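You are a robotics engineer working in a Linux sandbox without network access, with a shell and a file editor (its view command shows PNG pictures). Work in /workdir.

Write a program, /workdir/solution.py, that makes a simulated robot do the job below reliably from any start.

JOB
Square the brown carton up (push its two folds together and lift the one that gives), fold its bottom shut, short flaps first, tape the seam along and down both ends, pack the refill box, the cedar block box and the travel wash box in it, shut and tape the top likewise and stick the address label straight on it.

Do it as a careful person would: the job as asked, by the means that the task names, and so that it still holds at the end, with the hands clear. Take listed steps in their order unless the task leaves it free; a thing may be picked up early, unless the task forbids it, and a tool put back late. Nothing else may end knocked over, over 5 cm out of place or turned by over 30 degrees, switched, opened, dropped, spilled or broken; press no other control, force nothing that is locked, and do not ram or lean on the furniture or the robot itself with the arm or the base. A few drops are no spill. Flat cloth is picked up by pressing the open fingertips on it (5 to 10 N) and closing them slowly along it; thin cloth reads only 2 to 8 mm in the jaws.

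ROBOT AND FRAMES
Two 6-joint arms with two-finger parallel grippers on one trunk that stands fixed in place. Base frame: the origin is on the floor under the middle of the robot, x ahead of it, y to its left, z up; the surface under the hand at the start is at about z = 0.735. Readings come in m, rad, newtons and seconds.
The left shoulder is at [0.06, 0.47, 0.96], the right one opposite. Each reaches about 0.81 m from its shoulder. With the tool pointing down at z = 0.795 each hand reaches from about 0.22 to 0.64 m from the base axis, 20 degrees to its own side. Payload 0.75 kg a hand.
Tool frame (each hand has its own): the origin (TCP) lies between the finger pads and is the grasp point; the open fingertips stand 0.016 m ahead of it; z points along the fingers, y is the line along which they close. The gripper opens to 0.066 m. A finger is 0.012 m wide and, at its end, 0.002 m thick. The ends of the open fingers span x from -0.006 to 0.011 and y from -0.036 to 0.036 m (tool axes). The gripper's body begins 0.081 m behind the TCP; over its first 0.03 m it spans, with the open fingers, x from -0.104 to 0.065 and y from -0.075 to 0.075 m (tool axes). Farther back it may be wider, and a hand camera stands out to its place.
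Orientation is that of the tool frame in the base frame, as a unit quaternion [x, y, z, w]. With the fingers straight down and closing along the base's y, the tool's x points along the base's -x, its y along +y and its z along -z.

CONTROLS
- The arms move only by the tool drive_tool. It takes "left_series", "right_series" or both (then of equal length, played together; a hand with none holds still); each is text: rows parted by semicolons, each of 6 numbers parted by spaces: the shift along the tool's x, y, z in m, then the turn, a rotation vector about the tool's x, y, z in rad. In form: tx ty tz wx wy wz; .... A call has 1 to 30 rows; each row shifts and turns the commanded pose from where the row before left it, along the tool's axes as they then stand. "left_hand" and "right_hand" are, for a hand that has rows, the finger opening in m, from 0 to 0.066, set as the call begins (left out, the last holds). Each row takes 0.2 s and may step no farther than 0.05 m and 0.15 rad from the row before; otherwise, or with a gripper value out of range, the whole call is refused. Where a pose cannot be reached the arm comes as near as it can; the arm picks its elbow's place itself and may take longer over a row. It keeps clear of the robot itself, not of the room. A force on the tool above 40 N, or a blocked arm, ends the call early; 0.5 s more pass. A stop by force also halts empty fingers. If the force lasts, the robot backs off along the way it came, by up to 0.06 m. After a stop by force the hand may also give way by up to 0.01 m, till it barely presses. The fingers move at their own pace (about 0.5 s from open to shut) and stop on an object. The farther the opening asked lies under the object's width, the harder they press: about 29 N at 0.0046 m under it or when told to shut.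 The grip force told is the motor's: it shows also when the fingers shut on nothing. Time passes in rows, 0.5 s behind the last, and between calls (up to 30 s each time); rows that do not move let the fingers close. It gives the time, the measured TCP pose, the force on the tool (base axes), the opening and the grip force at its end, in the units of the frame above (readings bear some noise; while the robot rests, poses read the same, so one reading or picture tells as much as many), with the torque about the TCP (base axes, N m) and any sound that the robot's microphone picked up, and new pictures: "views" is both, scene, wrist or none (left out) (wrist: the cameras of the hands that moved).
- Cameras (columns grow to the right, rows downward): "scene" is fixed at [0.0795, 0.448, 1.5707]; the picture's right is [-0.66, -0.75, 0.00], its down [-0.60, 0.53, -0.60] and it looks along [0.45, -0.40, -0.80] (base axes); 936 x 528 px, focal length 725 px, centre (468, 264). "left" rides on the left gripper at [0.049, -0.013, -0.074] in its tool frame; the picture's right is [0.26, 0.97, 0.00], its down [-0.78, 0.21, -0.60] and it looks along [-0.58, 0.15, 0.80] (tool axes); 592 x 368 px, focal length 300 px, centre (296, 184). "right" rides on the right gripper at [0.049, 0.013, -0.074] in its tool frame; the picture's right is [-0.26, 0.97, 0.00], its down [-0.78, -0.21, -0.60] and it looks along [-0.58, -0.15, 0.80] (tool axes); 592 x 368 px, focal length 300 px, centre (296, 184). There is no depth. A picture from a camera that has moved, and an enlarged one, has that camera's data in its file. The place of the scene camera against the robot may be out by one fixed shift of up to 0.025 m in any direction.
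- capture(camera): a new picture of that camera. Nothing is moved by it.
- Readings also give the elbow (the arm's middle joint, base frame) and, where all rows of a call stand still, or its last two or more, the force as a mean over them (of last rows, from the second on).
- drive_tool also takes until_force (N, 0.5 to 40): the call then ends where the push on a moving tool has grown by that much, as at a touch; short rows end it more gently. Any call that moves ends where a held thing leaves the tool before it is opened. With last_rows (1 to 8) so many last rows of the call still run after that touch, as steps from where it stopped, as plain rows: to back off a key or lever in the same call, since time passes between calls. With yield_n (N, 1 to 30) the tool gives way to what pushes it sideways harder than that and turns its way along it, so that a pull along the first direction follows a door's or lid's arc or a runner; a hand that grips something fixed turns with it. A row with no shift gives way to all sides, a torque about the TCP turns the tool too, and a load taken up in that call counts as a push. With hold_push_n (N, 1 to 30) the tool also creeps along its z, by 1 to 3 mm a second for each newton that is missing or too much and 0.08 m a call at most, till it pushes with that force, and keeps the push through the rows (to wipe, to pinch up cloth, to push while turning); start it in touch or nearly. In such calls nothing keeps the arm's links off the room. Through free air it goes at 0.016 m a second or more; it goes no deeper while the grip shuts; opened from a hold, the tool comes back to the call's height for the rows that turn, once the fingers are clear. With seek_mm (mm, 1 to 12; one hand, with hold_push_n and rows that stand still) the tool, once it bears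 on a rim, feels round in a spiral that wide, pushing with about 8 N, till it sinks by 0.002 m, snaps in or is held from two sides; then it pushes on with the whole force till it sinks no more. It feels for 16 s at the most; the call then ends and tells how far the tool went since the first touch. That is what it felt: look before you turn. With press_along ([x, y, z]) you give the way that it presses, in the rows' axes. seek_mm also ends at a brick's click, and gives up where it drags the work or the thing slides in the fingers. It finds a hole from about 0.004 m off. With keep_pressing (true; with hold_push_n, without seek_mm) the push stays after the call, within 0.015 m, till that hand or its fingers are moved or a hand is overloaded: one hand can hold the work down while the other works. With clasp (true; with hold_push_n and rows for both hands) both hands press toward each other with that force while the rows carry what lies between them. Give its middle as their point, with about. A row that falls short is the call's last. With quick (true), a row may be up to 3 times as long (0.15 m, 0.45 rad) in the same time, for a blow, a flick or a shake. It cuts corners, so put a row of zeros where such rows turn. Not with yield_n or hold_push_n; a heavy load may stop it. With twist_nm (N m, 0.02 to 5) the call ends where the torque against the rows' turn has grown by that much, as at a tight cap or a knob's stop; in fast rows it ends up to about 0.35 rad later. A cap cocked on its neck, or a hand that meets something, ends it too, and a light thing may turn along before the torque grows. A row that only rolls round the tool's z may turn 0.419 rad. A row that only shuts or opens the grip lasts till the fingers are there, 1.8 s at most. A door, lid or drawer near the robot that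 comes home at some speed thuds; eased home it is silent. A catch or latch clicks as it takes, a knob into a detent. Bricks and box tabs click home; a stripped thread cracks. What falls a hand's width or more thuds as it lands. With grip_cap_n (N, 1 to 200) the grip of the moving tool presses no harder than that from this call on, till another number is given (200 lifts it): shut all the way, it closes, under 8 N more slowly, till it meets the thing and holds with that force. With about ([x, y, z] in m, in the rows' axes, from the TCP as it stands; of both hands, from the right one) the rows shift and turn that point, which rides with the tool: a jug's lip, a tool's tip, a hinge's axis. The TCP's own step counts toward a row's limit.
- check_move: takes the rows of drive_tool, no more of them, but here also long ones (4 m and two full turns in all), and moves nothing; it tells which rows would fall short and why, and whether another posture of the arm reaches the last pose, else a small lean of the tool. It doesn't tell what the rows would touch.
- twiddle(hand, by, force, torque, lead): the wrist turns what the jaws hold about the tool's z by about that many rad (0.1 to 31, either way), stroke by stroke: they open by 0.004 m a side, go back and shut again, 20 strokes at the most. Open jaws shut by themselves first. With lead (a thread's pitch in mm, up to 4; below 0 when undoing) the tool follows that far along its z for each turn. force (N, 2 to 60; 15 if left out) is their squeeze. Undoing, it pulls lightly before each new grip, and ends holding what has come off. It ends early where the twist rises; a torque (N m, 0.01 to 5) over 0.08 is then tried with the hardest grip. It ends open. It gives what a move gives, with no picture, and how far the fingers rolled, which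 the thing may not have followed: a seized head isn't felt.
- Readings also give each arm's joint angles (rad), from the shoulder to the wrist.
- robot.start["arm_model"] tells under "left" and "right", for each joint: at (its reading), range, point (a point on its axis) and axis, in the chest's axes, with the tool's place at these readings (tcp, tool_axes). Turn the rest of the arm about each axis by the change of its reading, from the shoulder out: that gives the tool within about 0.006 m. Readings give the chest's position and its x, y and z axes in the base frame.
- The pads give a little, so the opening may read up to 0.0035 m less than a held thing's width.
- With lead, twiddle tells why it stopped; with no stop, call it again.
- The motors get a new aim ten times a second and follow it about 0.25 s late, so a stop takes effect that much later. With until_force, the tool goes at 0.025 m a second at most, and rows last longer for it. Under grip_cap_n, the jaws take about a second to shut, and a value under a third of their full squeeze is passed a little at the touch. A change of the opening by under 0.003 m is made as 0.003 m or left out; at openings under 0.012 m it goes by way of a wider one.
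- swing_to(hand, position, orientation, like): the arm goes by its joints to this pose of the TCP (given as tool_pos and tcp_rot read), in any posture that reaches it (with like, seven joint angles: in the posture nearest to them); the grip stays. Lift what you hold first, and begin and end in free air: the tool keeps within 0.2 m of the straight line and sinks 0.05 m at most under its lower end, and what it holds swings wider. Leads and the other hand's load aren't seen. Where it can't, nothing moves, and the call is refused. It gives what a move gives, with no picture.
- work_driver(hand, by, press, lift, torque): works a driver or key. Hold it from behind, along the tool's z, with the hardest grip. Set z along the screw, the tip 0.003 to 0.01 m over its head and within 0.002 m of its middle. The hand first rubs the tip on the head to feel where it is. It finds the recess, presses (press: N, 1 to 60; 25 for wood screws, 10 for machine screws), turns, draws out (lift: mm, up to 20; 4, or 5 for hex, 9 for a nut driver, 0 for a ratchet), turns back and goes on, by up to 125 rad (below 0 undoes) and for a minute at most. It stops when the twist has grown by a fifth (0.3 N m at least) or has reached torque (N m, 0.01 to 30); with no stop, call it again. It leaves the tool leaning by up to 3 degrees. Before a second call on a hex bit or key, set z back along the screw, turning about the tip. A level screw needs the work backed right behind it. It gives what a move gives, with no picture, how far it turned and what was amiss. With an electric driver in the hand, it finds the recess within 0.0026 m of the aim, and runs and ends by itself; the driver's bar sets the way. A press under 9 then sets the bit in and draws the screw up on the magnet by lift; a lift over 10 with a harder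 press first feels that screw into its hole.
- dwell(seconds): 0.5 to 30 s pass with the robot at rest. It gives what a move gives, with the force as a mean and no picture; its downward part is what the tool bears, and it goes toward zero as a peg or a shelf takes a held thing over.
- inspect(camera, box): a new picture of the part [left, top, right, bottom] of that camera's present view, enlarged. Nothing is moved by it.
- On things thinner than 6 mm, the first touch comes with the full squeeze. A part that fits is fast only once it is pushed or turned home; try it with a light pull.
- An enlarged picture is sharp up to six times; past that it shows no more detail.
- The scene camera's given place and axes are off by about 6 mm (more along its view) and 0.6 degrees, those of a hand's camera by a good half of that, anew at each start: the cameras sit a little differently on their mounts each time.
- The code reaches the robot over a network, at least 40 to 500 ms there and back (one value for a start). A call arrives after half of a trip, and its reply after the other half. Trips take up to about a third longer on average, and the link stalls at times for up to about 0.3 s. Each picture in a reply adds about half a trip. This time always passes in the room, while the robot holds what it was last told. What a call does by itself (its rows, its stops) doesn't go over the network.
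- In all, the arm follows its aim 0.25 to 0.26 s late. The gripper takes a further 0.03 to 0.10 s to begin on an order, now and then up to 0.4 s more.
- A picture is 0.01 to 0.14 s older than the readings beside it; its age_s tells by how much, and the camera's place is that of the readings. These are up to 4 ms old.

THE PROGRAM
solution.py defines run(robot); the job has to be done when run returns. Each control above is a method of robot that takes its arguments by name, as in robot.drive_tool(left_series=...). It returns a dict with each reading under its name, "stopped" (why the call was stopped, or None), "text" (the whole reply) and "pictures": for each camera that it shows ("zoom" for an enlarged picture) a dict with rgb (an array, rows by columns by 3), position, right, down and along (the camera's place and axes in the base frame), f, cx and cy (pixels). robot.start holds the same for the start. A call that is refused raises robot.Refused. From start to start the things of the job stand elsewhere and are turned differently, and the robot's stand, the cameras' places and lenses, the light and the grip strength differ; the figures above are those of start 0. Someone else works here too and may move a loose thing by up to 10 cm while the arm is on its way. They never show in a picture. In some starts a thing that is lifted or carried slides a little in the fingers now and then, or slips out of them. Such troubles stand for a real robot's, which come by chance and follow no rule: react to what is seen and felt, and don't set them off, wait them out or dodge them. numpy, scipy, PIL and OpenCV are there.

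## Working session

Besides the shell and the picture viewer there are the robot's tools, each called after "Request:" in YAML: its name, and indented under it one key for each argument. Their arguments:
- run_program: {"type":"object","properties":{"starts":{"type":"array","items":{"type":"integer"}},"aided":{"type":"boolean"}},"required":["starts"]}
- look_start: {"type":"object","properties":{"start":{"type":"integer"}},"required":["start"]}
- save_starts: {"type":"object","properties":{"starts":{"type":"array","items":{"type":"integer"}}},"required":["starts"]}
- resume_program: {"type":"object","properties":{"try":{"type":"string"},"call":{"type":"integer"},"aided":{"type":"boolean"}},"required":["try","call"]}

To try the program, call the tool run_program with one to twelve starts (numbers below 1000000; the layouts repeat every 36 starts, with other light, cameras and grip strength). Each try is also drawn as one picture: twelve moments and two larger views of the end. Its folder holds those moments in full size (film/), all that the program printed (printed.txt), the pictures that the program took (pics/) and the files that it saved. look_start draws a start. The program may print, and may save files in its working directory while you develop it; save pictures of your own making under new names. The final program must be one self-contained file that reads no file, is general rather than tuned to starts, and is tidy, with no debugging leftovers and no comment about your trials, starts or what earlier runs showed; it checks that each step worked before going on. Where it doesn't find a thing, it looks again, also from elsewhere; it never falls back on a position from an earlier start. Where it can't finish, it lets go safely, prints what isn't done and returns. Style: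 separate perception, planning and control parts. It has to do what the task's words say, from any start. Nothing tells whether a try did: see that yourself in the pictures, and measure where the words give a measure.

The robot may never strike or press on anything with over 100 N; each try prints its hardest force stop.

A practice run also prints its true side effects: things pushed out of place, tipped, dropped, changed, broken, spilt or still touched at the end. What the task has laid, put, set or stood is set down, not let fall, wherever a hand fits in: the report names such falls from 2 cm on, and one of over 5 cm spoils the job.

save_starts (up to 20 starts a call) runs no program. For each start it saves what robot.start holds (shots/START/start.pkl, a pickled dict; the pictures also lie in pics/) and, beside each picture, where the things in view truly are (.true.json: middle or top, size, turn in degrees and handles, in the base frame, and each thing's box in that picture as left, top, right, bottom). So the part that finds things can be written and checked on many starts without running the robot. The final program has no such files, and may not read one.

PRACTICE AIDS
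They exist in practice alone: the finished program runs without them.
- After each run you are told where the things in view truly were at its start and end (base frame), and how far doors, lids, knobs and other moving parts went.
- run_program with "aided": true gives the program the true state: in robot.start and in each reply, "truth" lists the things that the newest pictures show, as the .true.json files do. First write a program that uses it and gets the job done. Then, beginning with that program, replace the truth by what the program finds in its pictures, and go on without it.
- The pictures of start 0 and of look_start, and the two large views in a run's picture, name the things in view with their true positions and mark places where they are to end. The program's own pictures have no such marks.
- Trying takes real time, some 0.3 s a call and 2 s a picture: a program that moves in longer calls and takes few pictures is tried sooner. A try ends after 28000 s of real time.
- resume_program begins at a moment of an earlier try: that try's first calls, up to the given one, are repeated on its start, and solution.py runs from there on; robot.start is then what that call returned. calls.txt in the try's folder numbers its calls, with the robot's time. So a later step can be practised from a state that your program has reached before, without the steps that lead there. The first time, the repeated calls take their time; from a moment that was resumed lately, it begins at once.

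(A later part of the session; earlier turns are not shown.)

View /workdir/tmp/s1.png

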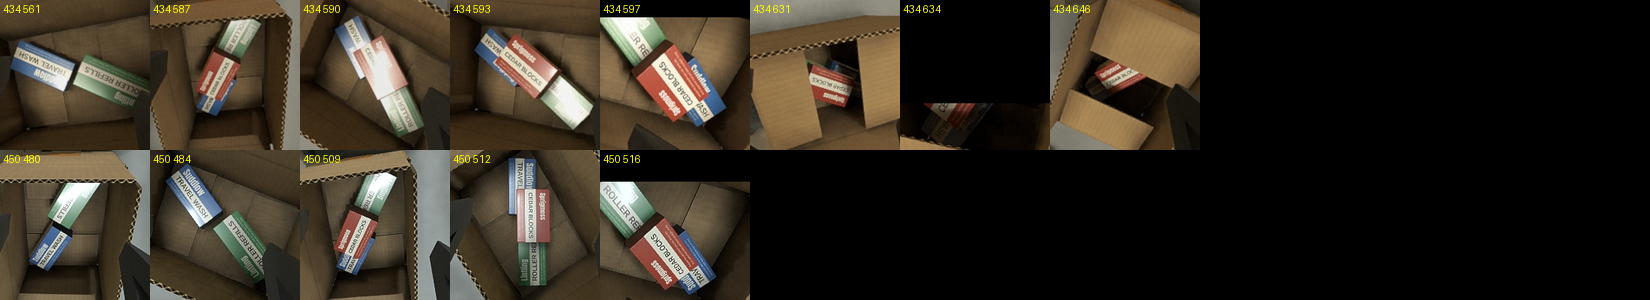

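```bash
cd /workdir && sed -n 395,648p src/g_steps.py; sed -n 805,823p src/g_steps.py; sed -n 1,42p src/z_job.py; sed -n 140,190p src/z_job.py
```

```text
class Turning(Workbench):
    """Moving the standing carton between the shut fingers of both hands."""

    def move_clasp(self, here, there, stops, force, **options):
        """Each stop is the share of the way from here to there, the height, the turn and the fingers' gap."""
        paths = {hand: [here.toward(there, share).clasp(hand, *stop) for share, *stop in stops] for hand in HANDS}
        inward = here.toward(there, stops[-1][0]).across
        self.control.move_both(paths, force={hand: force * MIRROR[hand] * inward for hand in HANDS}, **options)

    def clasp_carton(self, height):
        self.approach("left", "carton", lambda: self.site().clasp("left", self.site().top + 0.06, 0, 0.05), grip=0)
        self.approach("right", "carton", lambda: self.site().clasp("right", self.site().top + 0.11, 0, 0.03), grip=0,
                      flipped=True)
        here = self.site()
        self.move_clasp(here, here, [(0, height, 0, 0.018)], 0)
        self.control.settle(*HANDS)
        self.move_clasp(here, here, [(0, height, 0, 0)], 0, speed=0.008)
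        self.move_clasp(here, here, [(0, height, 0, 0)], 12, hold=4)
        dev("clasp", [here.local(arm.tips) for arm in self.arms.values()], truth=True)
        return here

    def release_clasp(self, here, there, height, turned):
        self.move_clasp(here, there, [(1, height + 0.002, turned, 0.005)], 0, hold=2)
        self.move_clasp(here, there, [(1, height + 0.044, turned, 0.018), (1, 0.3, turned, 0.03)], 0)
        self.estimate.set("carton", np.r_[there.state, self.estimate["carton"][3:]],
                          np.r_[0.012, 0.012, 0.07, self.estimate.spread("carton")[3:]])
        self.park("right")

    def turn_over(self):
        """Clasps the carton between the hands and rolls it upright."""
        if self.world.carton.stance == "upright":
            self.eyes.locate("carton", "left")
            return
        self.centre_carton()
        low = 0.12
        high = 2 * LONG_HINGE + FLAP + CARD - low
        here, there = self.clasp_carton(low), Site(WORK_SPOT["upright"], "upright")
        self.move_clasp(here, there, [(0, 0.2, 0, 0)], 12, speed=0.02)
        for angles in np.linspace(0, 183, 19)[1:].reshape(3, 6):
            self.move_clasp(here, there, [(angle / 183, 0.2, angle, 0) for angle in angles], 12)
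            dev("turn", np.linalg.norm(self.arms["left"].tips - self.arms["right"].tips), truth=True)
        self.move_clasp(here, there, [(1, high + 0.02, 183, 0)], 12, speed=0.02)
        self.move_clasp(here, there, [(1, high - 0.014, 183, 0)], 6, speed=0.008)
        dev("down", truth=True)
        self.expect_carton("upright", there.state, 90, [0] * 4, 0.012)
        self.release_clasp(here, there, high - 0.014, 183)
        self.eyes.locate("carton", "left")

    def work_spot(self):
        return Site(WORK_SPOT[self.world.carton.stance], self.world.carton.stance)

    def off_spot(self):
        return np.linalg.norm(vec(1, 1, 0.15) * (self.work_spot().state - self.site().state))

    def site_on_spot(self):
        if self.off_spot() > 0.025:
            raise Failed("the carton is no longer on the work spot")
        return self.site()

    def centre_carton(self):
        """Brings the standing carton back to the work spot, if it has got away from there."""
        for _ in range(4):
            if self.off_spot() < 0.012:
                return
            there = self.work_spot()
            dev("centre", there.state - self.site().state)
            if self.flap_angle(1) < 15:
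                self.draw_by_flap(there)
            else:
                self.carry_between_hands(there)
            self.estimate.set("carton", np.r_[there.state, self.estimate["carton"][3:]],
                              np.r_[0.01, 0.01, 0.08, 0.04, self.estimate.spread("carton")[4:]])
            self.eyes.locate("carton", "left")
        raise Failed("the carton could not be brought back to the work spot")

    def draw_by_flap(self, there):
        """Slides the carton by its upright back flap."""
        control, arm = self.control, self.arms["left"]

        def pinch(site):
            shear = self.estimate["carton"][3]
            return site.flap_pinch(site.at(HALF_WIDTH * np.cos(shear), HALF_WIDTH + CARD / 2, site.long_hinge), 90, 15)

        self.approach("left", "carton", lambda: backed_off(pinch(self.site()), 0.07), grip=0.05)
        here = self.site()
        control.move("left", pinch(here), speed=0.02)
        control.grip("left", 0)
        path = [shifted(pinch(here.toward(there, share)), 0.003 * Z) for share in (0, 0.5, 1)]
        control.move("left", path + [pinch(there)], speed=0.008, turning=0.05)
        control.settle("left")
        control.grip("left", 0.04)
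        control.move("left", backed_off(arm.aim, 0.08))

    def carry_between_hands(self, there):
        height = there.top - 0.025
        here = self.clasp_carton(height)
        stops = [(share, height + lift, 0, 0) for share, lift in ((0, 0.006), (1, 0.006), (1, 0))]
        self.move_clasp(here, there, stops, 8, speed=0.008)
        self.release_clasp(here, there, height, 0)


class Folding(Turning):
    """Shuts the four flaps that are uppermost."""

    def fold_short_flaps(self):
        for _ in range(3):
            self.centre_carton()
            self.push_short_flaps()
            if self.crease_short_flaps():
                return
        raise Failed("the short flaps do not stay shut")

    def push_short_flaps(self):
        """Folds both short flaps in at once, so that the carton is not pushed away."""
        control, opening = self.control, 0.04

        def pad(hand, angle, radius, gap, tilt):
            return self.site().short_flap_pad(hand, angle, radius, gap, tilt, opening)

        def folding(hand, angle):
            radius, tilt = np.interp(angle, [70, 110], [0.052, 0.043]), np.interp(angle, [10, 100], [0, 48])
            return pad(hand, angle, radius, 0.002, tilt)

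        for hand in HANDS:
            self.approach(hand, "carton", lambda: pad(hand, 0, 0.12, 0.015, 0), grip=opening)
        site = self.site_on_spot()
        control.move_both({hand: pad(hand, 0, 0.052, 0.015, 0) for hand in HANDS}, speed=0.02)
        control.settle(*HANDS)
        for angles in ((0, 10, 20), (30, 40, 50), (60, 70, 80, 90), (100, 110), (122,)):
            force = np.interp(angles[-1], [0, 60], [2, 5])
            control.move_both({hand: [folding(hand, angle) for angle in angles] for hand in HANDS}, speed=0.01,
                              force={hand: force * swing(-MIRROR[hand] * site.along, -Z, angles[-1]) for hand in HANDS})
            dev("short", angles[-1], [arm.pose.p - arm.aim.p for arm in self.arms.values()], truth=angles[-1] in (50, 122))
        way_out = [(angle, 0.045, 0.008, 48) for angle in (100, 80, 60)] + [(0, 0.09, 0.02, 30)]
        control.move_both({hand: [pad(hand, *stop) for stop in way_out] for hand in HANDS},
                          speed=0.015, force={hand: NO_FORCE for hand in HANDS})
        self.expect_flaps((0, 0), 60)

    def crease_short_flaps(self):
        """Squeezes each short flap against its wall, after which it stays level; tells whether both were felt."""
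        control = self.control
        control.move_both({hand: self.site().astride_end(hand, 0, 0.1) for hand in HANDS},
                          grip={hand: WIDE_OPEN for hand in HANDS}, hold=1)
        for hand in HANDS:
            self.eyes.glance(hand, "carton")
        site = self.site()
        control.move_both({hand: site.astride_end(hand, 0.007, 0.05) for hand in HANDS})
        control.settle(*HANDS)
        control.move_both({hand: site.astride_end(hand, 0.007, -0.035) for hand in HANDS}, speed=0.012)
        dev("astride", [arm.pose.p - arm.aim.p for arm in self.arms.values()], truth=True)
        for rows in (5, 8):
            control.stay(HANDS, rows, grip={hand: 0.016 for hand in HANDS})
        dev("squeeze", [(arm.opening, arm.squeeze) for arm in self.arms.values()], truth=True)
        squeezed = all(arm.opening < 0.021 and arm.squeeze > 0.8 for arm in self.arms.values())
        control.stay(HANDS, 3, grip={hand: WIDE_OPEN for hand in HANDS})
        control.move_both({hand: site.astride_end(hand, 0.007, 0.11) for hand in HANDS}, speed=0.02)
        self.expect_flaps((0, 0), 91, 0.03)
        dev("creased", truth=True)
        self.park("right")
        self.eyes.locate("carton", "left")
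        return squeezed

    def look_along_seam(self, hand, beyond):
        """A picture of the end wall on the hand's side and of the carton's top, up to `beyond` past its middle."""
        site, end = self.site(), MIRROR[hand]
        points = np.vstack([site.area((-beyond * end, 0.113 * end), (-0.07, 0.07)) + site.top * Z,
                            site.area((0.113 * end,), (-0.06, 0.06)) + (site.top - 0.06) * Z])
        return self.eyes.look(hand, points, distance=0.26, side=swing(end * site.along, Z, 45))

    def pinch_long_flap(self, side):
        """Takes a long flap by its near end."""
        control, arm = self.control, self.arms["left"]

        def pinch():
            return self.site().end_pinch(side, self.flap_angle(side))

        for _ in range(3):
            self.approach("left", "carton", lambda: shifted(backed_off(pinch(), 0.06), 0.01 * Z), grip=0.04)
            control.move("left", [backed_off(pinch(), 0.035), pinch()], speed=0.02)
            control.grip("left", 0)
            dev("end pinch", side, self.flap_angle(side), arm.opening, arm.pose.p - arm.aim.p)
            if self.holds("left", CARD):
                return
            control.grip("left", 0.04)
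            control.move("left", backed_off(arm.aim, 0.06))
            self.estimate.loosen("carton", [0.01, 0.01, 0.05, 0.05, 0.2, 0, 0.2, 0])
            self.eyes.locate("carton", "left")
        raise Failed("a long flap could not be taken")

    def crease_long_flap(self, side):
        """The left hand bends a long flap and the right one presses it flat; it then stays half shut."""
        control, left = self.control, self.arms["left"]
        dev_right(right := self.arms["right"])
        self.approach("right", "carton", lambda: self.site().long_flap_press(side, 70, 0.1), grip=0)
        self.site_on_spot()
        self.pinch_long_flap(side)
        site = self.site()
        most = max(angle for angle in range(50, 75, 2) if angle == 50 or room(
            "left", *arm_balls("left", postures("left", site.end_pinch(side, angle))[0], 0), FURNITURE) > 0.008)
        control.move("left", [site.end_pinch(side, angle) for angle in np.linspace(self.flap_angle(side), most, 8)],
                     turning=0.08)
        control.move("right", site.long_flap_press(side, most, 0.02))
        control.settle("right")
        inward = swing(-side * site.across, -Z, most)
        control.move("right", site.long_flap_press(side, most), speed=0.01, force=4 * inward)
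        dev("crease", most, left.opening, left.pose.p - left.aim.p, right.pose.p - right.aim.p, truth=True)
        control.grip("left", 0.03, 2)
        loose = shifted(left.aim, -0.01 * inward)
        control.move("left", [loose, shifted(backed_off(loose, 0.028), 0.005 * Z)], speed=0.02)
        way_out = (0.008, 0.016), (0.025, 0.03)
        control.move("left", [shifted(backed_off(left.aim, back), rise * Z) for back, rise in way_out])
        dev("let go", truth=True)
        control.move("right", site.long_flap_press(side, 90), speed=0.005, force=-11 * Z, hold=8)
        dev("flat", site.local(right.tips) - site.top * Z, truth=True)
        control.move("right", [site.long_flap_press(side, angle, 0.003) for angle in (75, 55)],
                     speed=0.008, force=NO_FORCE)
        control.move("right", site.long_flap_press(side, 70, 0.1))
        self.expect_flaps([50 if flap == side else self.flap_angle(flap) for flap in (-1, 1)], 91, 0.12)
        dev("rest", truth=True)

    def fold_long_flaps(self):
        """Creases the long flaps until both stay half shut, from where one hand can press them down together."""
        self.centre_carton()
        for _ in range(3):
            sides = [side for side in (-1, 1) if self.flap_angle(side) < 45]
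            if not sides:
                return
            for side in sides:
                self.crease_long_flap(side)
            self.eyes.locate("carton", "right")
            self.park("right")
            self.approach("left", "carton", lambda: self.site().astride_seam(-0.01, 0, 0.08, 25), grip=0.055)
        raise Failed("the long flaps do not stay half shut")

    def hold_long_flaps(self):
        """Presses both long flaps shut with the left hand; they are half shut unless tape has joined them."""
        control = self.control
        self.approach("left", "carton", lambda: self.site().astride_seam(-0.01, 0, 0.08, 25), grip=0.055)
        site, joined = self.site_on_spot(), self.world.carton.stance in self.joined
        control.move("left", site.astride_seam(-0.01, 0, 0.05, 25))
        control.settle("left")
        control.move("left", site.astride_seam(-0.01, 0, 0.001, 25), speed=0.006, force=-20 * Z, hold=2)
        self.expect_flaps((89, 89), 91, 0.02)
        view = control.capture("left")
        self.eyes.examine(view, ["carton"], may_have_moved=False)
        dev("held", site.local(self.arms["left"].tips) - site.top * Z, site.local(self.site().centre), truth=True)
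        if not (joined or self.world.seam_is_shut(view)) or np.linalg.norm(self.site().centre - site.centre) > 0.013:
            raise Failed("the long flaps did not go down together")


class Taping(Handling, Folding):
    """Runs the tape gun up the far end, along the seam and down the near end."""

        return taped

    def tape(self):
        """Tapes until the strip is whole. After three strokes, one that ends a little high on a wall will do."""
        stance = self.world.carton.stance
        for count in itertools.count():
            if self.strokes[stance]:
                taped = self.check_tape()
                if taped.all() or (self.strokes[stance] > 2 and taped[:-2].all()):
                    return
            if count == 3:
                raise Failed("the tape does not stick all along the seam")
            self.fold_long_flaps()
            self.fetch_gun()
            self.hold_long_flaps()
            self.run_tape()


class Filling(Handling, Folding):
class Recovering(Taping, Filling):
    """What is done between a step that went wrong and its next attempt."""

    def withdraw(self):
        """Stops pressing, puts back what is still held, and takes the hands out of the work."""
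        self.control.stay(HANDS, 2, force={hand: NO_FORCE for hand in HANDS})
        for action in (self.back_out, self.put_back, self.park):
            for hand in HANDS:
                with contextlib.suppress(Failed):
                    action(hand)

    def back_out(self, hand):
        arm = self.arms[hand]
        if not arm.cargo and 0.001 < arm.opening < 0.025:
            self.control.grip(hand, 0.04)
        if self.planner.clearance(hand, arm.joints)[0] < 0.02:
            pose = backed_off(arm.pose, 0.055 - 0.04 * abs(arm.pose.R[2, 2]))
            self.control.move(hand, [pose, shifted(pose, max(TABLE + 0.29 - pose.p[2], 0) * Z)], speed=0.015)

    def put_back(self, hand):
        arm = self.arms[hand]
        if arm.cargo == "gun" and self.gun_hung_from:
            self.lay_hanging_gun(*self.gun_hung_from)
        elif arm.cargo == "gun":
            self.put_gun_back()
        elif arm.cargo not in (None, "label"):
            self.set_down(hand, arm.origin)

    def look_again(self):
        """Finds out how the carton now stands and where fallen things lie, and brings the gun back to its place."""
        if "carton" in self.world.known and self.world.carton.stance != "lying":
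            loose_flaps = (self.estimate["carton"][4:] > 0.1) & (self.world.carton.stance not in self.joined)
            self.estimate.loosen("carton", np.r_[0.015, 0.015, 0.1, 0.05, 0.3 * loose_flaps])
            for hand in HANDS[::-1]:
                if not self.arms[hand].cargo:
                    self.eyes.locate("carton", hand)
                    self.park(hand)
        for name in sorted(self.world.fallen):
            self.find_fallen(name)
        if self.gun_home is not None:
            self.restore_gun()

    ATTEMPTS = 5

    def steps(self):
        return [("find the things", self.survey),
                ("make room for the carton", self.make_room),
                ("square the carton up", self.square_up),
                ("stand the carton bottom up", self.stand_up),
                ("fold the bottom's short flaps", self.fold_short_flaps),
                ("fold the bottom's long flaps", self.fold_long_flaps),
                ("tape the bottom", self.tape),
                ("turn the carton upright", self.turn_over),
                ("pack the three boxes", self.pack),
                ("fold the top's short flaps", self.fold_short_flaps),
                ("fold the top's long flaps", self.fold_long_flaps),
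                ("tape the top", self.tape),
                ("stick the label on", self.stick_label),
                ("take the hands clear", self.clear_hands)]

    def attempt(self, step):
        """Does a step, anew after each trouble; gives the last trouble if it never worked."""
        trouble = None
        for _ in range(self.ATTEMPTS):
            try:
                if trouble:
                    self.look_again()
                step()
                return None
            except Failed as error:
                trouble = str(error)
                print(f"Setback: {trouble}.")
                dev_trouble(trouble)
                self.withdraw()
                dev_save()
        return trouble


def run(robot):
    job = Job(robot)
    steps = job.steps()
    for done, (_, step) in enumerate(steps):
        trouble = job.attempt(step)
        if trouble:
            print(f"Stopped because {trouble}. Not done: " + "; ".join(name for name, _ in steps[done:]) + ".")
            return
    print("The carton is packed, taped and labelled.")
```

```bash
cd /workdir && cat src/f_control.py
```

```text
# ----------------------------------------------------------------------------
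# Control: soft arms that follow paths and press with a wanted force
# ----------------------------------------------------------------------------
JOINT_STIFFNESS = vec(78, 400, 160, 80, 110, 20)
JOINT_LAG = vec(4.5, 12.5, 8, 2.8, 2.2, 4.5) * 1e-3
Payload = namedtuple("Payload", "weight centre contact")
NO_PAYLOAD = Payload(0, ZERO, ZERO)
GUN_PAYLOAD = Payload(5, GUN_IN_HAND.p + 0.01 * GUN_IN_HAND.R[:, 0], ROLLER_IN_HAND)
HANGING_PAYLOAD = Payload(5, ZERO, ZERO)


def between(first, second, share):
    return Pose(first.p + share * (second.p - first.p),
                first.R @ turn(share * turn_between(first.R, second.R)))


def step_count(first, second, shift, angle):
    return max(1, int(np.ceil(max(np.linalg.norm(second.p - first.p) / shift,
                                  np.linalg.norm(turn_between(first.R, second.R)) / angle) - 1e-6)))


class Arm:
    """What one arm was told and what it reads. Poses and `joints` are true ones, not the motors'."""

    def __init__(self, hand, world, reading):
        self.hand, self.world = hand, world
        self.read(reading)
        self.goal, self.trim = self.motors, np.zeros(6)
        self.carry(None)
        self.stopped()

    def carry(self, name, balls=(), payload=NO_PAYLOAD):
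        """Takes up what the hand holds, and the balls that cover it."""
        self.cargo, self.held, self.payload = name, balls, payload
        self.width, self.origin = self.opening, self.aim
        self.world.known.discard(name)

    def read(self, reading):
        hand = self.hand
        pose = Pose(vec(*reading[hand + "_tool_pos"]),
                    Rotation.from_quat(reading[hand + "_tcp_rot"]).as_matrix())
        self.motors = nearest_posture(hand, pose, np.delete(reading[hand + "_joint angles"], 2))
        self.opening = reading[hand + "_grip_width"]
        self.squeeze = reading[hand + "_grasp_force"]
        self.felt = vec(*reading[hand + "_wrist_force"])

    @property
    def joints(self):
        return self.world.true_joints(self.hand, self.motors)

    @property
    def aimed_joints(self):
        return self.world.true_joints(self.hand, self.goal)

    @property
    def pose(self):
        return tool_pose(self.hand, self.joints)

    @property
    def aim(self):
        return tool_pose(self.hand, self.aimed_joints)

    @property
    def tips(self):
        return self.pose.p + FINGERTIP * self.pose.R[:, 2]

    @property
    def push(self):
        """The force with which the hand, or what it holds, presses; reckoned from how far the joints give."""
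        lever = self.aim.R @ self.payload.contact
        slopes = jacobian(self.hand, self.goal)
        give = (slopes[:3] + np.cross(slopes[3:].T, lever).T).T / (JOINT_STIFFNESS * JOINT_LAG)[:, None]
        return self.force + np.linalg.lstsq(give, (self.goal - self.motors) / JOINT_LAG, rcond=None)[0]

    def motors_for(self, joints):
        return 2 * joints - self.world.true_joints(self.hand, joints)

    def command_for(self, goal, way, force):
        """The pose to command so that the arm, with its sag and friction, gets to the goal and presses."""
        rotation = tool_pose(self.hand, goal).R
        weight, centre, contact = self.payload
        load = np.r_[force + weight * Z,
                     np.cross(rotation @ contact, force) + np.cross(rotation @ centre, weight * Z)]
        stretch = UPPER_ARM * np.sin(goal[1] + UPPER_ARM_BEND) + FOREARM * np.sin(goal[1] + goal[2])
        sag = vec(0, 0.015 + 0.052 * (stretch - 0.45), 0.008, 0, 0.004, 0)
        joints = goal + JOINT_LAG * way - sag + self.trim + jacobian(self.hand, goal).T @ load / JOINT_STIFFNESS
        return tool_pose(self.hand, np.clip(joints, JOINT_LOW + vec(0.01, 0.01, 0.19, 0.01, 0.01, 0.01),
                                            JOINT_HIGH - 0.01))

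    def plan(self, goals, force):
        """Goal, way of the joints and command for each row, while the force goes to the given one."""
        rows, last, way = [], self.goal, self.way
        for count, goal in enumerate(goals, 1):
            way = np.clip(way + np.clip((goal - last) / 0.002, -1, 1), -1, 1)
            pressing = self.force + (force - self.force) * count / len(goals)
            rows.append((goal, way, self.command_for(goal, way, pressing)))
            last = goal
        return rows

    def stopped(self, on_line=None):
        """Takes up that the robot has set the command back to about where the tool is."""
        self.goal, self.way, self.force, self.in_step = self.motors, np.zeros(6), NO_FORCE, False
        measured = tool_pose(self.hand, self.motors)
        if on_line is None:
            self.command = between(measured, self.command_for(self.motors, self.way, NO_FORCE), 0.5)
        else:
            first, second = on_line
            line = second.p - first.p
            self.command = Pose(first.p + line * ((measured.p - first.p) @ line) / (line @ line + 1e-10), second.R)


class Control:
    def __init__(self, robot, world):
        self.robot, self.world = robot, world
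        self.arms = {hand: Arm(hand, world, robot.start) for hand in HANDS}
        self.planner = Planner(world, self.arms)
        self.sounds = []

    def call(self, tool, **arguments):
        try:
            reply = getattr(self.robot, tool)(**arguments)
        except self.robot.Refused as refusal:
            raise Failed(f"the robot refused a call: {refusal}") from refusal
        if "left_tool_pos" in reply:
            for arm in self.arms.values():
                arm.read(reply)
        for line in re.findall(r"heard: (.*)", reply["text"]):
            self.sounds += line.split(", ")
        return reply

    def view(self, picture, camera):
        return self.world.view(picture, camera, {hand: arm.motors for hand, arm in self.arms.items()},
                               {hand: arm.opening for hand, arm in self.arms.items()})

    def capture(self, camera):
        return self.view(self.call("capture", camera=camera)["pictures"][camera], camera)

    def get_in_step(self, hand):
        """Gives the arm an absolute command, so that the rows after it start from a known pose."""
        arm = self.arms[hand]
        command = arm.command_for(arm.goal, arm.way, NO_FORCE)
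        with contextlib.suppress(Failed):
            self.call("swing_to", hand=hand, position=command.p.tolist(),
                      orientation=Rotation.from_matrix(command.R).as_quat().tolist(),
                      like=np.insert(arm.goal, 2, 0).tolist())
            arm.command, arm.in_step = command, True

    def play(self, goals, grip=None, force=None, **options):
        """Runs the arms through equally many sets of motor angles. Tells whether they got to the end."""
        arms = [self.arms[hand] for hand in goals]
        grip, force = grip or {}, force or {}
        plans = [arm.plan(goals[arm.hand], force.get(arm.hand, arm.force)) for arm in arms]
        rows = [[(arm.goal, arm.way, arm.command) for arm in arms]]
        for row in zip(*plans):
            last = rows[-1]
            count = max(step_count(old[2], new[2], 0.048, 0.145) for old, new in zip(last, row))
            rows += [[(new[0], new[1], between(old[2], new[2], part / count)) for old, new in zip(last, row)]
                     for part in range(1, count + 1)]
        for arm in arms:
            arm.force = force.get(arm.hand, arm.force)
        for start in range(0, len(rows) - 1, 30):
            chunk = rows[start:start + 31]
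            for index, arm in enumerate(arms):
                poses = [row[index][2] for row in chunk]
                options[arm.hand + "_series"] = "; ".join(
                    " ".join(f"{value:.6f}" for value in np.r_[(new.p - old.p) @ old.R, turn_between(old.R, new.R)])
                    for old, new in zip(poses, poses[1:]))
                if arm.hand in grip:
                    options[arm.hand + "_hand"] = grip[arm.hand]
                arm.goal, arm.way, arm.command = chunk[-1][index]
            reply = self.call("drive_tool", views="none", **options)
            dev_motion(arms, reply)
            halt = reply["stopped"] or ""
            short = [arm for arm in arms if f"{arm.hand} hand out of reach" in reply["text"]]
            for index, arm in enumerate(arms):
                if "row's line" in halt:
                    row = int(re.search(r"row (\d+)", halt).group(1))
                    arm.stopped((chunk[row - 1][index][2], chunk[row][index][2]))
                elif halt or arm in short:
                    arm.stopped()
            for arm in arms:
                self.check_hold(arm, "left the tool" in halt)
            if halt or short:
                return False
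        return True

    def check_hold(self, arm, in_doubt):
        """Fails if the fingers have shut on nothing where they held a thing."""
        cargo = arm.cargo
        if not cargo or arm.width < 0.001:
            return
        if in_doubt:
            still = "; ".join(["0 0 0 0 0 0"] * 4)
            self.call("drive_tool", views="none", **{arm.hand + "_series": still, arm.hand + "_hand": 0})
        if arm.opening < max(arm.width - 0.012, 0.4 * arm.width):
            self.world.lose(cargo, arm.tips)
            arm.carry(None)
            raise Failed(f"the {cargo} slipped out of the hand")

    def move_both(self, paths, speed=0.03, turning=0.12, hold=0, **options):
        """Moves the tools along straight lines through their poses; speeds are in m and rad per row."""
        paths = {hand: [self.arms[hand].aim] + ([path] if isinstance(path, Pose) else list(path))
                 for hand, path in paths.items()}
        joints = {hand: [self.arms[hand].aimed_joints] for hand in paths}
        for leg in range(len(next(iter(paths.values()))) - 1):
            count = max(step_count(*path[leg:leg + 2], speed, turning) for path in paths.values())
            for hand, path in paths.items():
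                for part in range(1, count + 1):
                    pose = between(*path[leg:leg + 2], part / count)
                    joints[hand].append(nearest_posture(hand, pose, joints[hand][-1]))
        goals = {hand: [self.arms[hand].motors_for(q) for q in series[1:] + series[-1:] * hold]
                 for hand, series in joints.items()}
        arrived = self.play(goals, **options)
        for hand, path in paths.items():
            if not arrived and np.linalg.norm(self.arms[hand].pose.p - path[-1].p) > 0.03:
                raise Failed(f"the {hand} hand was stopped on its way")
        return arrived

    def move(self, hand, path, grip=None, force=None, **options):
        return self.move_both({hand: path}, grip=None if grip is None else {hand: grip},
                              force=None if force is None else {hand: force}, **options)

    def shift(self, hand, shift, **options):
        return self.move(hand, shifted(self.arms[hand].aim, shift), **options)

    def stay(self, hands, rows, **options):
        """Keeps the aim while the grip or the force changes."""
        return self.play({hand: [self.arms[hand].goal] * rows for hand in hands}, **options)

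    def grip(self, hand, opening, rows=4, most=200):
        """Opens or shuts the fingers, which press with `most` newtons at the most from then on."""
        self.stay([hand], rows, grip={hand: opening}, grip_cap_n=most)

    def settle(self, *hands, tolerance=0.0015):
        """Trims the command until the tools, in free air, are where they are aimed."""
        for _ in range(2):
            arms = [arm for arm in map(self.arms.get, hands) if np.linalg.norm(arm.pose.p - arm.aim.p) > tolerance]
            for arm in arms:
                error = arm.goal - arm.motors
                error[np.abs(error) < 0.002] = 0
                arm.trim = arm.trim + np.clip(error * np.where(error * arm.way > 0, 0.9, 0.6), -0.03, 0.03)
                arm.way = np.where(error, np.sign(error), arm.way)
            if arms:
                self.stay([arm.hand for arm in arms], 1)

    def touch_down(self, hands, most=0.03):
        """Goes on lowering tools in short steps until each stays behind and presses, and then aims at that height."""
        def resistance(hand):
            arm = self.arms[hand]
            return vec(arm.pose.p[2] - arm.aim.p[2], arm.felt[2])

        least = {hand: resistance(hand) for hand in hands}
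        for _ in range(int(most / 0.002)):
            dev("  lag", [resistance(hand).tolist() for hand in hands])
            least = {hand: np.minimum(least[hand], resistance(hand)) for hand in hands}
            free = [hand for hand in hands if np.any(resistance(hand) - least[hand] < (0.0035, 4))]
            if not free:
                self.move_both({hand: shifted(self.arms[hand].aim, resistance(hand)[0] * Z) for hand in hands})
                return
            self.move_both({hand: shifted(self.arms[hand].aim, -0.002 * Z) for hand in free})
        raise Failed("the hand found nothing to touch")

    def lower_onto(self, hand, pose):
        """Lowers a tool to a pose in short steps, but only until what it holds comes to rest on something."""
        arm = self.arms[hand]
        start, least = arm.aim, np.inf
        for share in np.linspace(0, 1, step_count(start, pose, 0.003, 0.05) + 1)[1:]:
            self.move(hand, between(start, pose, share))
            lag = arm.pose.p[2] - arm.aim.p[2]
            least = min(least, lag)
            if lag > least + 0.003:
                self.shift(hand, lag * Z)
                return

    def travel(self, hand, target, grip=None, ignore=(), flipped=False):
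        """Goes round everything to a pose or to true joint angles."""
        arm = self.arms[hand]
        end = postures(hand, target)[flipped] if isinstance(target, Pose) else target
        if joint_margin(end) < 0:
            raise Failed(f"the {hand} arm cannot take the pose it needs")
        for _ in range(3):
            if not arm.in_step:
                self.get_in_step(hand)
            arm.opening = max(arm.opening, grip or 0)
            stops = [arm.aimed_joints] + self.planner.route(hand, arm.aimed_joints, end, ignore)
            line = np.vstack([joint_line(a, b, 0.01)[1:] for a, b in zip(stops, stops[1:])])
            poses, picked = tool_pose(hand, np.vstack([stops[0], line])), [0]
            for index in range(1, len(line)):
                last = picked[-1]
                if (np.linalg.norm(poses.p[index] - poses.p[last]) > 0.033
                        or np.vdot(poses.R[index], poses.R[last]) < 1 + 2 * np.cos(0.115)
                        or np.abs(line[index] - line[last]).max() > 0.13):
                    picked.append(index)
            goals = [arm.motors_for(line[index - 1]) for index in picked[1:] + [len(line)]]
            arm.trim = np.zeros(6)
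            arrived = self.play({hand: goals}, None if grip is None else {hand: grip}, {hand: NO_FORCE})
            if arrived and np.abs(arm.motors - arm.goal).max() < 0.3:
                if step_count(arm.pose, arm.aim, 0.012, 0.018) > 1:
                    self.get_in_step(hand)
                return
            arm.stopped()
        raise Failed(f"the {hand} arm did not get where it was sent")


class Eyes:
    """Takes pictures, from other places if need be, and brings the estimate up to date."""

    def __init__(self, control):
        self.control, self.world, self.planner = control, control.world, control.planner
        self.random = np.random.default_rng(3)

    def examine(self, view, names, **options):
        found = {name for name in names if self.world.see(view, name, **options)}
        dev_seen(self.world, view, names, found)
        return found

    def zoom(self, points):
        """An enlarged scene picture that shows the points."""
        view = self.control.view(self.control.robot.start["pictures"]["scene"], "scene")
        pixels = view.project(self.world.camera_pose(view), points)[0]
        size = vec(*view.size[::-1])
        half = size * np.clip(((np.ptp(pixels, axis=0) + 40) / size).max(), 0.2, 0.99) / 2
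        middle = np.clip((pixels.min(0) + pixels.max(0)) / 2, half, size - half - 1)
        box = [int(value) for value in np.r_[middle - half, middle + half]]
        return self.control.view(self.control.call("inspect", camera="scene", box=box)["pictures"]["zoom"], "scene")

    def glance(self, hand, name):
        """Looks at a thing from where the hand is, and trusts this picture over the earlier ones."""
        self.world.estimate.loosen(name, np.r_[0.002, 0.002, 0.01, np.zeros(len(self.world.estimate[name]) - 3)])
        return bool(self.examine(self.control.capture(hand), [name]))

    def look(self, hand, points, roam=0.0, distance=0.3, side=ZERO):
        """A picture of a place from near the present posture or, with `roam`, from a varied one."""
        arm = self.control.arms[hand]
        near, narrow = arm.joints, arm.opening < 0.05 and not arm.cargo
        if roam or side.any() or near[4] < 0:
            tips = flat(0.6 * points.mean(0) + 0.4 * SHOULDER[hand]) + 1.02 * Z
            near = postures(hand, Pose(tips, DOWN))[0]
            near = near + roam * self.random.uniform(-1, 1, 6) * vec(0.3, 0.3, 0.4, 1.2, 0.6, 2)
        near = np.clip(near, JOINT_LOW + 0.3, JOINT_HIGH - 0.3)
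        near[4] = max(near[4], 0.3)
        loose = 1 + roam + 3 * side.any()
        self.control.travel(hand, self.planner.viewpoint(hand, points, near, distance, loose, side))
        self.control.stay([hand], 1 + 2 * narrow, grip={hand: WIDE_OPEN} if narrow else None)
        return self.control.capture(hand)

    def locate(self, name, hand):
        """Finds a thing again with a hand's camera; it need not be where it was."""
        for attempt in range(6):
            corners = self.world.corners(name)
            points = corners[::len(corners) // 24 + 1]
            if attempt:
                self.examine(self.control.capture("scene"), [name])
                self.world.estimate.loosen(name, self.world.estimate.spread(name) + 0.003 * attempt)
            if self.examine(self.look(hand, points, min(attempt / 2, 1), 0.3 + 0.03 * attempt), [name]):
                return
        raise Failed(f"the {name} is not to be found")

    def hand_for(self, point):
        """The hand that is to look at a place; the other one gets out of its way."""
        hand = "left" if point[1] > -0.03 else "right"
        self.control.travel(OTHER[hand], PARKED[OTHER[hand]])
        return hand

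    def look_down_on(self, name):
        """Looks anew at a box from nearly above, where its shaded sides do not mislead."""
        corners = self.world.corners(name)
        hand = self.hand_for(corners.mean(0))
        view = self.look(hand, corners, 0.3, 0.24, swing(Z, heading(self.random.uniform(0, 2 * np.pi)), 12))
        self.world.estimate.loosen(name, [0.012, 0.012, 0.1])
        if not self.examine(view, [name]):
            self.locate(name, hand)

    def search(self, name):
        """Looks for a thing that has fallen, and from three more sides at how it lies; tells whether it was found."""
        for attempt in range(10):
            spot = self.world.fallen[name] + 0.04 * min(attempt, 5) * heading(2.4 * attempt)
            spot[0] = np.clip(spot[0], 0.3, 0.65)
            if attempt == 1:
                for hand in HANDS:
                    self.control.travel(hand, PARKED[hand])
                views = [self.control.capture("scene")]
            else:
                views = [self.look(self.hand_for(spot), TABLE_PATCH + spot, 1, 0.38)]
            guesses = self.world.guesses(views[0], name)
            dev_guess(self.world, views[0], guesses)
            if not guesses:
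                continue
            corners = guesses[0].thing.corners(guesses[0].estimate[name])
            hand = self.hand_for(corners.mean(0))
            for slew in (0, 1.3, -1.3):
                side = swing(Z, heading(bearing(SHOULDER[hand] - corners.mean(0)) + slew), 30)
                views.append(self.look(hand, corners[::len(corners) // 24 + 1], distance=0.32, side=side))
            best = self.world.best_guess(views, name)
            dev_guess(self.world, views[-1], [best] * int(best.share > 0))
            if best.share > 0.45:
                self.world.accept(best)
                return True
        return False
```

```bash
cd /workdir; sed -n 1,110p src/e_poses.py; grep -n "FURNITURE\|PLATFORM" src/*.py; grep -h "centre" runs/09[0-9]_*/log.txt runs/10*/log.txt 2>/dev/null | cut -c1-120 | wc -l
```

```text
# ----------------------------------------------------------------------------
# Planning: hand poses for each piece of work
# ----------------------------------------------------------------------------
DOWN = frame(-Z, -X)
PARKED = {"left": Pose(vec(0.27, 0.6, 1.08), DOWN), "right": Pose(vec(0.26, -0.55, 1.1), DOWN)}
# Where the standing carton is worked on (x, y, yaw): both arms reach all of its seam there.
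WORK_SPOT = {"bottom up": vec(0.345, -0.035, np.radians(-34.5)), "upright": vec(0.355, 0, np.radians(-33))}
LEFT_FOLD, RIGHT_FOLD = -0.11, 0.26
ROLLER_IN_HAND = GUN_IN_HAND.p + GUN_IN_HAND.R @ GUN_ROLLER
GUN_BALLS = [np.r_[GUN_IN_HAND.p + GUN_IN_HAND.R @ vec(x, y, 0), radius] for x, y, radius in (
    (0.035, 0.01, 0.062), (0.1, -0.02, 0.042), (0.135, -0.045, 0.036), (-0.125, -0.017, 0.03))]
GUN_HANDLE = 0.023

# How the gun is held by the end of its handle, so that it can hang: the tool's lean, and which way it faces.
Hang = namedtuple("Hang", "lean side")
HANG_POINT, HANG_LENGTH = vec(-0.122, -0.017, 0), 0.2755
HANGING_BALLS = (0.06, 0.05), (0.15, 0.08), (0.235, 0.055)

# How a box is held: the tool's lean along it and across it, how far the tips are behind its middle, and its rise.
Grasp = namedtuple("Grasp", "lean roll offset rise", defaults=(0,))
MOVING_GRASPS = sorted((Grasp(lean, roll, 0) for lean in range(-35, 56, 5) for roll in range(-20, 21, 5)),
                       key=lambda grasp: abs(grasp.lean - 15) + 2.5 * abs(grasp.roll))
# How a box goes in: its grasp, the place of the gripper's rail along the carton, and the boxes that it rests on.
Packing = namedtuple("Packing", "grasp rail upon")
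PACKING = {"refill box": Packing(Grasp(-5, 0, -0.025), -0.022, ()),
           "travel wash box": Packing(Grasp(22, 0, 0.008), 0.012, ()),
           "cedar block box": Packing(Grasp(15, 0, 0), -0.028, ("refill box", "travel wash box"))}
# How the label is taken: the tool's pitch, which of its sides is up, and the wrist's posture.
LabelHold = namedtuple("LabelHold", "pitch side flipped")
LABEL_DEPTH, LABEL_LIFT, LABEL_WAIT, LABEL_ACROSS = 0.019, 0.1, 0.12, -0.031


def chisel(inward, tilt, x_near, lean=0):
    """Points down and by `tilt` along `inward`, closes in that plane, and leans toward its x by `lean`."""
    side = np.cross(Z, inward)
    return frame(swing(-Z, inward, tilt), side * np.sign(side @ x_near)) @ spin(1, -np.radians(lean))


def slanted(forward, lean):
    """Points down and by `lean` along `forward`, and closes across that plane."""
    return frame(swing(-Z, forward, lean), -forward)


def backed_off(pose, distance):
    return shifted(pose, -distance * pose.R[:, 2])


def box_pose(state, grasp):
    """The tool's pose on a box that lies at (x, y, yaw)."""
    forward, roll = heading(state[2]), np.radians(grasp.roll)
    tips = vec(state[0], state[1], TABLE + 0.014 + 0.012 * abs(np.sin(roll)) + grasp.rise) - grasp.offset * forward
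    return tips_at(tips, slanted(forward, grasp.lean) @ spin(0, roll))


def gun_grasp(place, lean=35):
    """The tool's pose on the handle of the lying gun."""
    forward = place.R[:, 0]
    pointing = swing(-Z, forward, lean)
    return Pose(place.p + place.R @ vec(-0.058, -0.017, GUN_HEIGHT) + 0.008 * pointing, frame(pointing, forward))


def hang_grasp(gun, hold, raised=0):
    """The tool's pose on the end of the handle of a gun with these axes, which is raised about its other end."""
    forward = unit(flat(gun.R[:, 0]))
    arc = HANG_LENGTH * (swing(-forward, Z, raised) + forward) + GUN_HEIGHT * (swing(Z, forward, raised) - Z)
    return Pose(gun.p + gun.R @ HANG_POINT + arc, frame(swing(-Z, forward, hold.lean), hold.side * forward))


def label_grasp(place, hold, depth, height):
    """The tool's pose with its tips `depth` past the free edge of the label and `height` over it."""
    forward, side = place.R[:, 0], place.R[:, 1]
    tips = place.p + (depth - LABEL_SIZE[0] / 2) * forward + (LABEL_HEIGHT + height) * Z
    return tips_at(tips, frame(swing(forward, -Z, hold.pitch), -hold.side * side))


class Site:
    """The carton's axes on the table, and hand poses that are given in them."""

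    def __init__(self, state, stance="lying"):
        self.state, self.stance = vec(*state[:3]), stance
        self.centre, self.along = vec(state[0], state[1], TABLE), heading(state[2])
        self.across = np.cross(Z, self.along)
        self.short_hinge = carton_middle(stance) + SHORT_HINGE
        self.long_hinge = carton_middle(stance) + LONG_HINGE
        self.top = self.long_hinge + CARD

    def at(self, along, across, height):
        return self.centre + along * self.along + across * self.across + height * Z

    def local(self, point):
        return (point - self.centre) @ np.column_stack([self.along, self.across, Z])

    def area(self, along, across):
        return np.array([self.at(a, b, 0) for a in along for b in across])

    def solid(self):
        """The standing carton, with its long flaps half shut, as an obstacle."""
        half = vec(HALF_LENGTH + CARD, HALF_WIDTH + CARD, self.top + 0.05)
        return Obstacle(Pose(self.centre, spin(2, self.state[2])), -half, half)

    def toward(self, other, share):
        return Site(self.state + share * (other.state - self.state), self.stance)

    def drag_finger(self, hand, height, drawn_to=None):
        """The shut fingers on top of the flat carton, near the fold on their own side and clear of the platform."""
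        along = LEFT_FOLD + 0.03 if hand == "left" else RIGHT_FOLD - 0.03
        across = np.clip((0.3 - self.at(along, 0, 0)[0]) / self.across[0], -0.045, 0.05)
        tips = (drawn_to or self).at(along, across, height)
        return tips_at(tips, slanted(unit(flat(tips - SHOULDER[hand])), 8))

src/d_plan.py:6:FURNITURE = [Obstacle(BASE_FRAME, vec(-2, -2, 0), vec(2, 2, TABLE)),
src/d_plan.py:45:        found = list(FURNITURE)
src/e_poses.py:294:        obstacles = self.planner.obstacles(["flat carton", *BOX_SIZES])[len(FURNITURE):]
src/g_steps.py:594:            "left", *arm_balls("left", postures("left", site.end_pinch(side, angle))[0], 0), FURNITURE) > 0.008)
95
```

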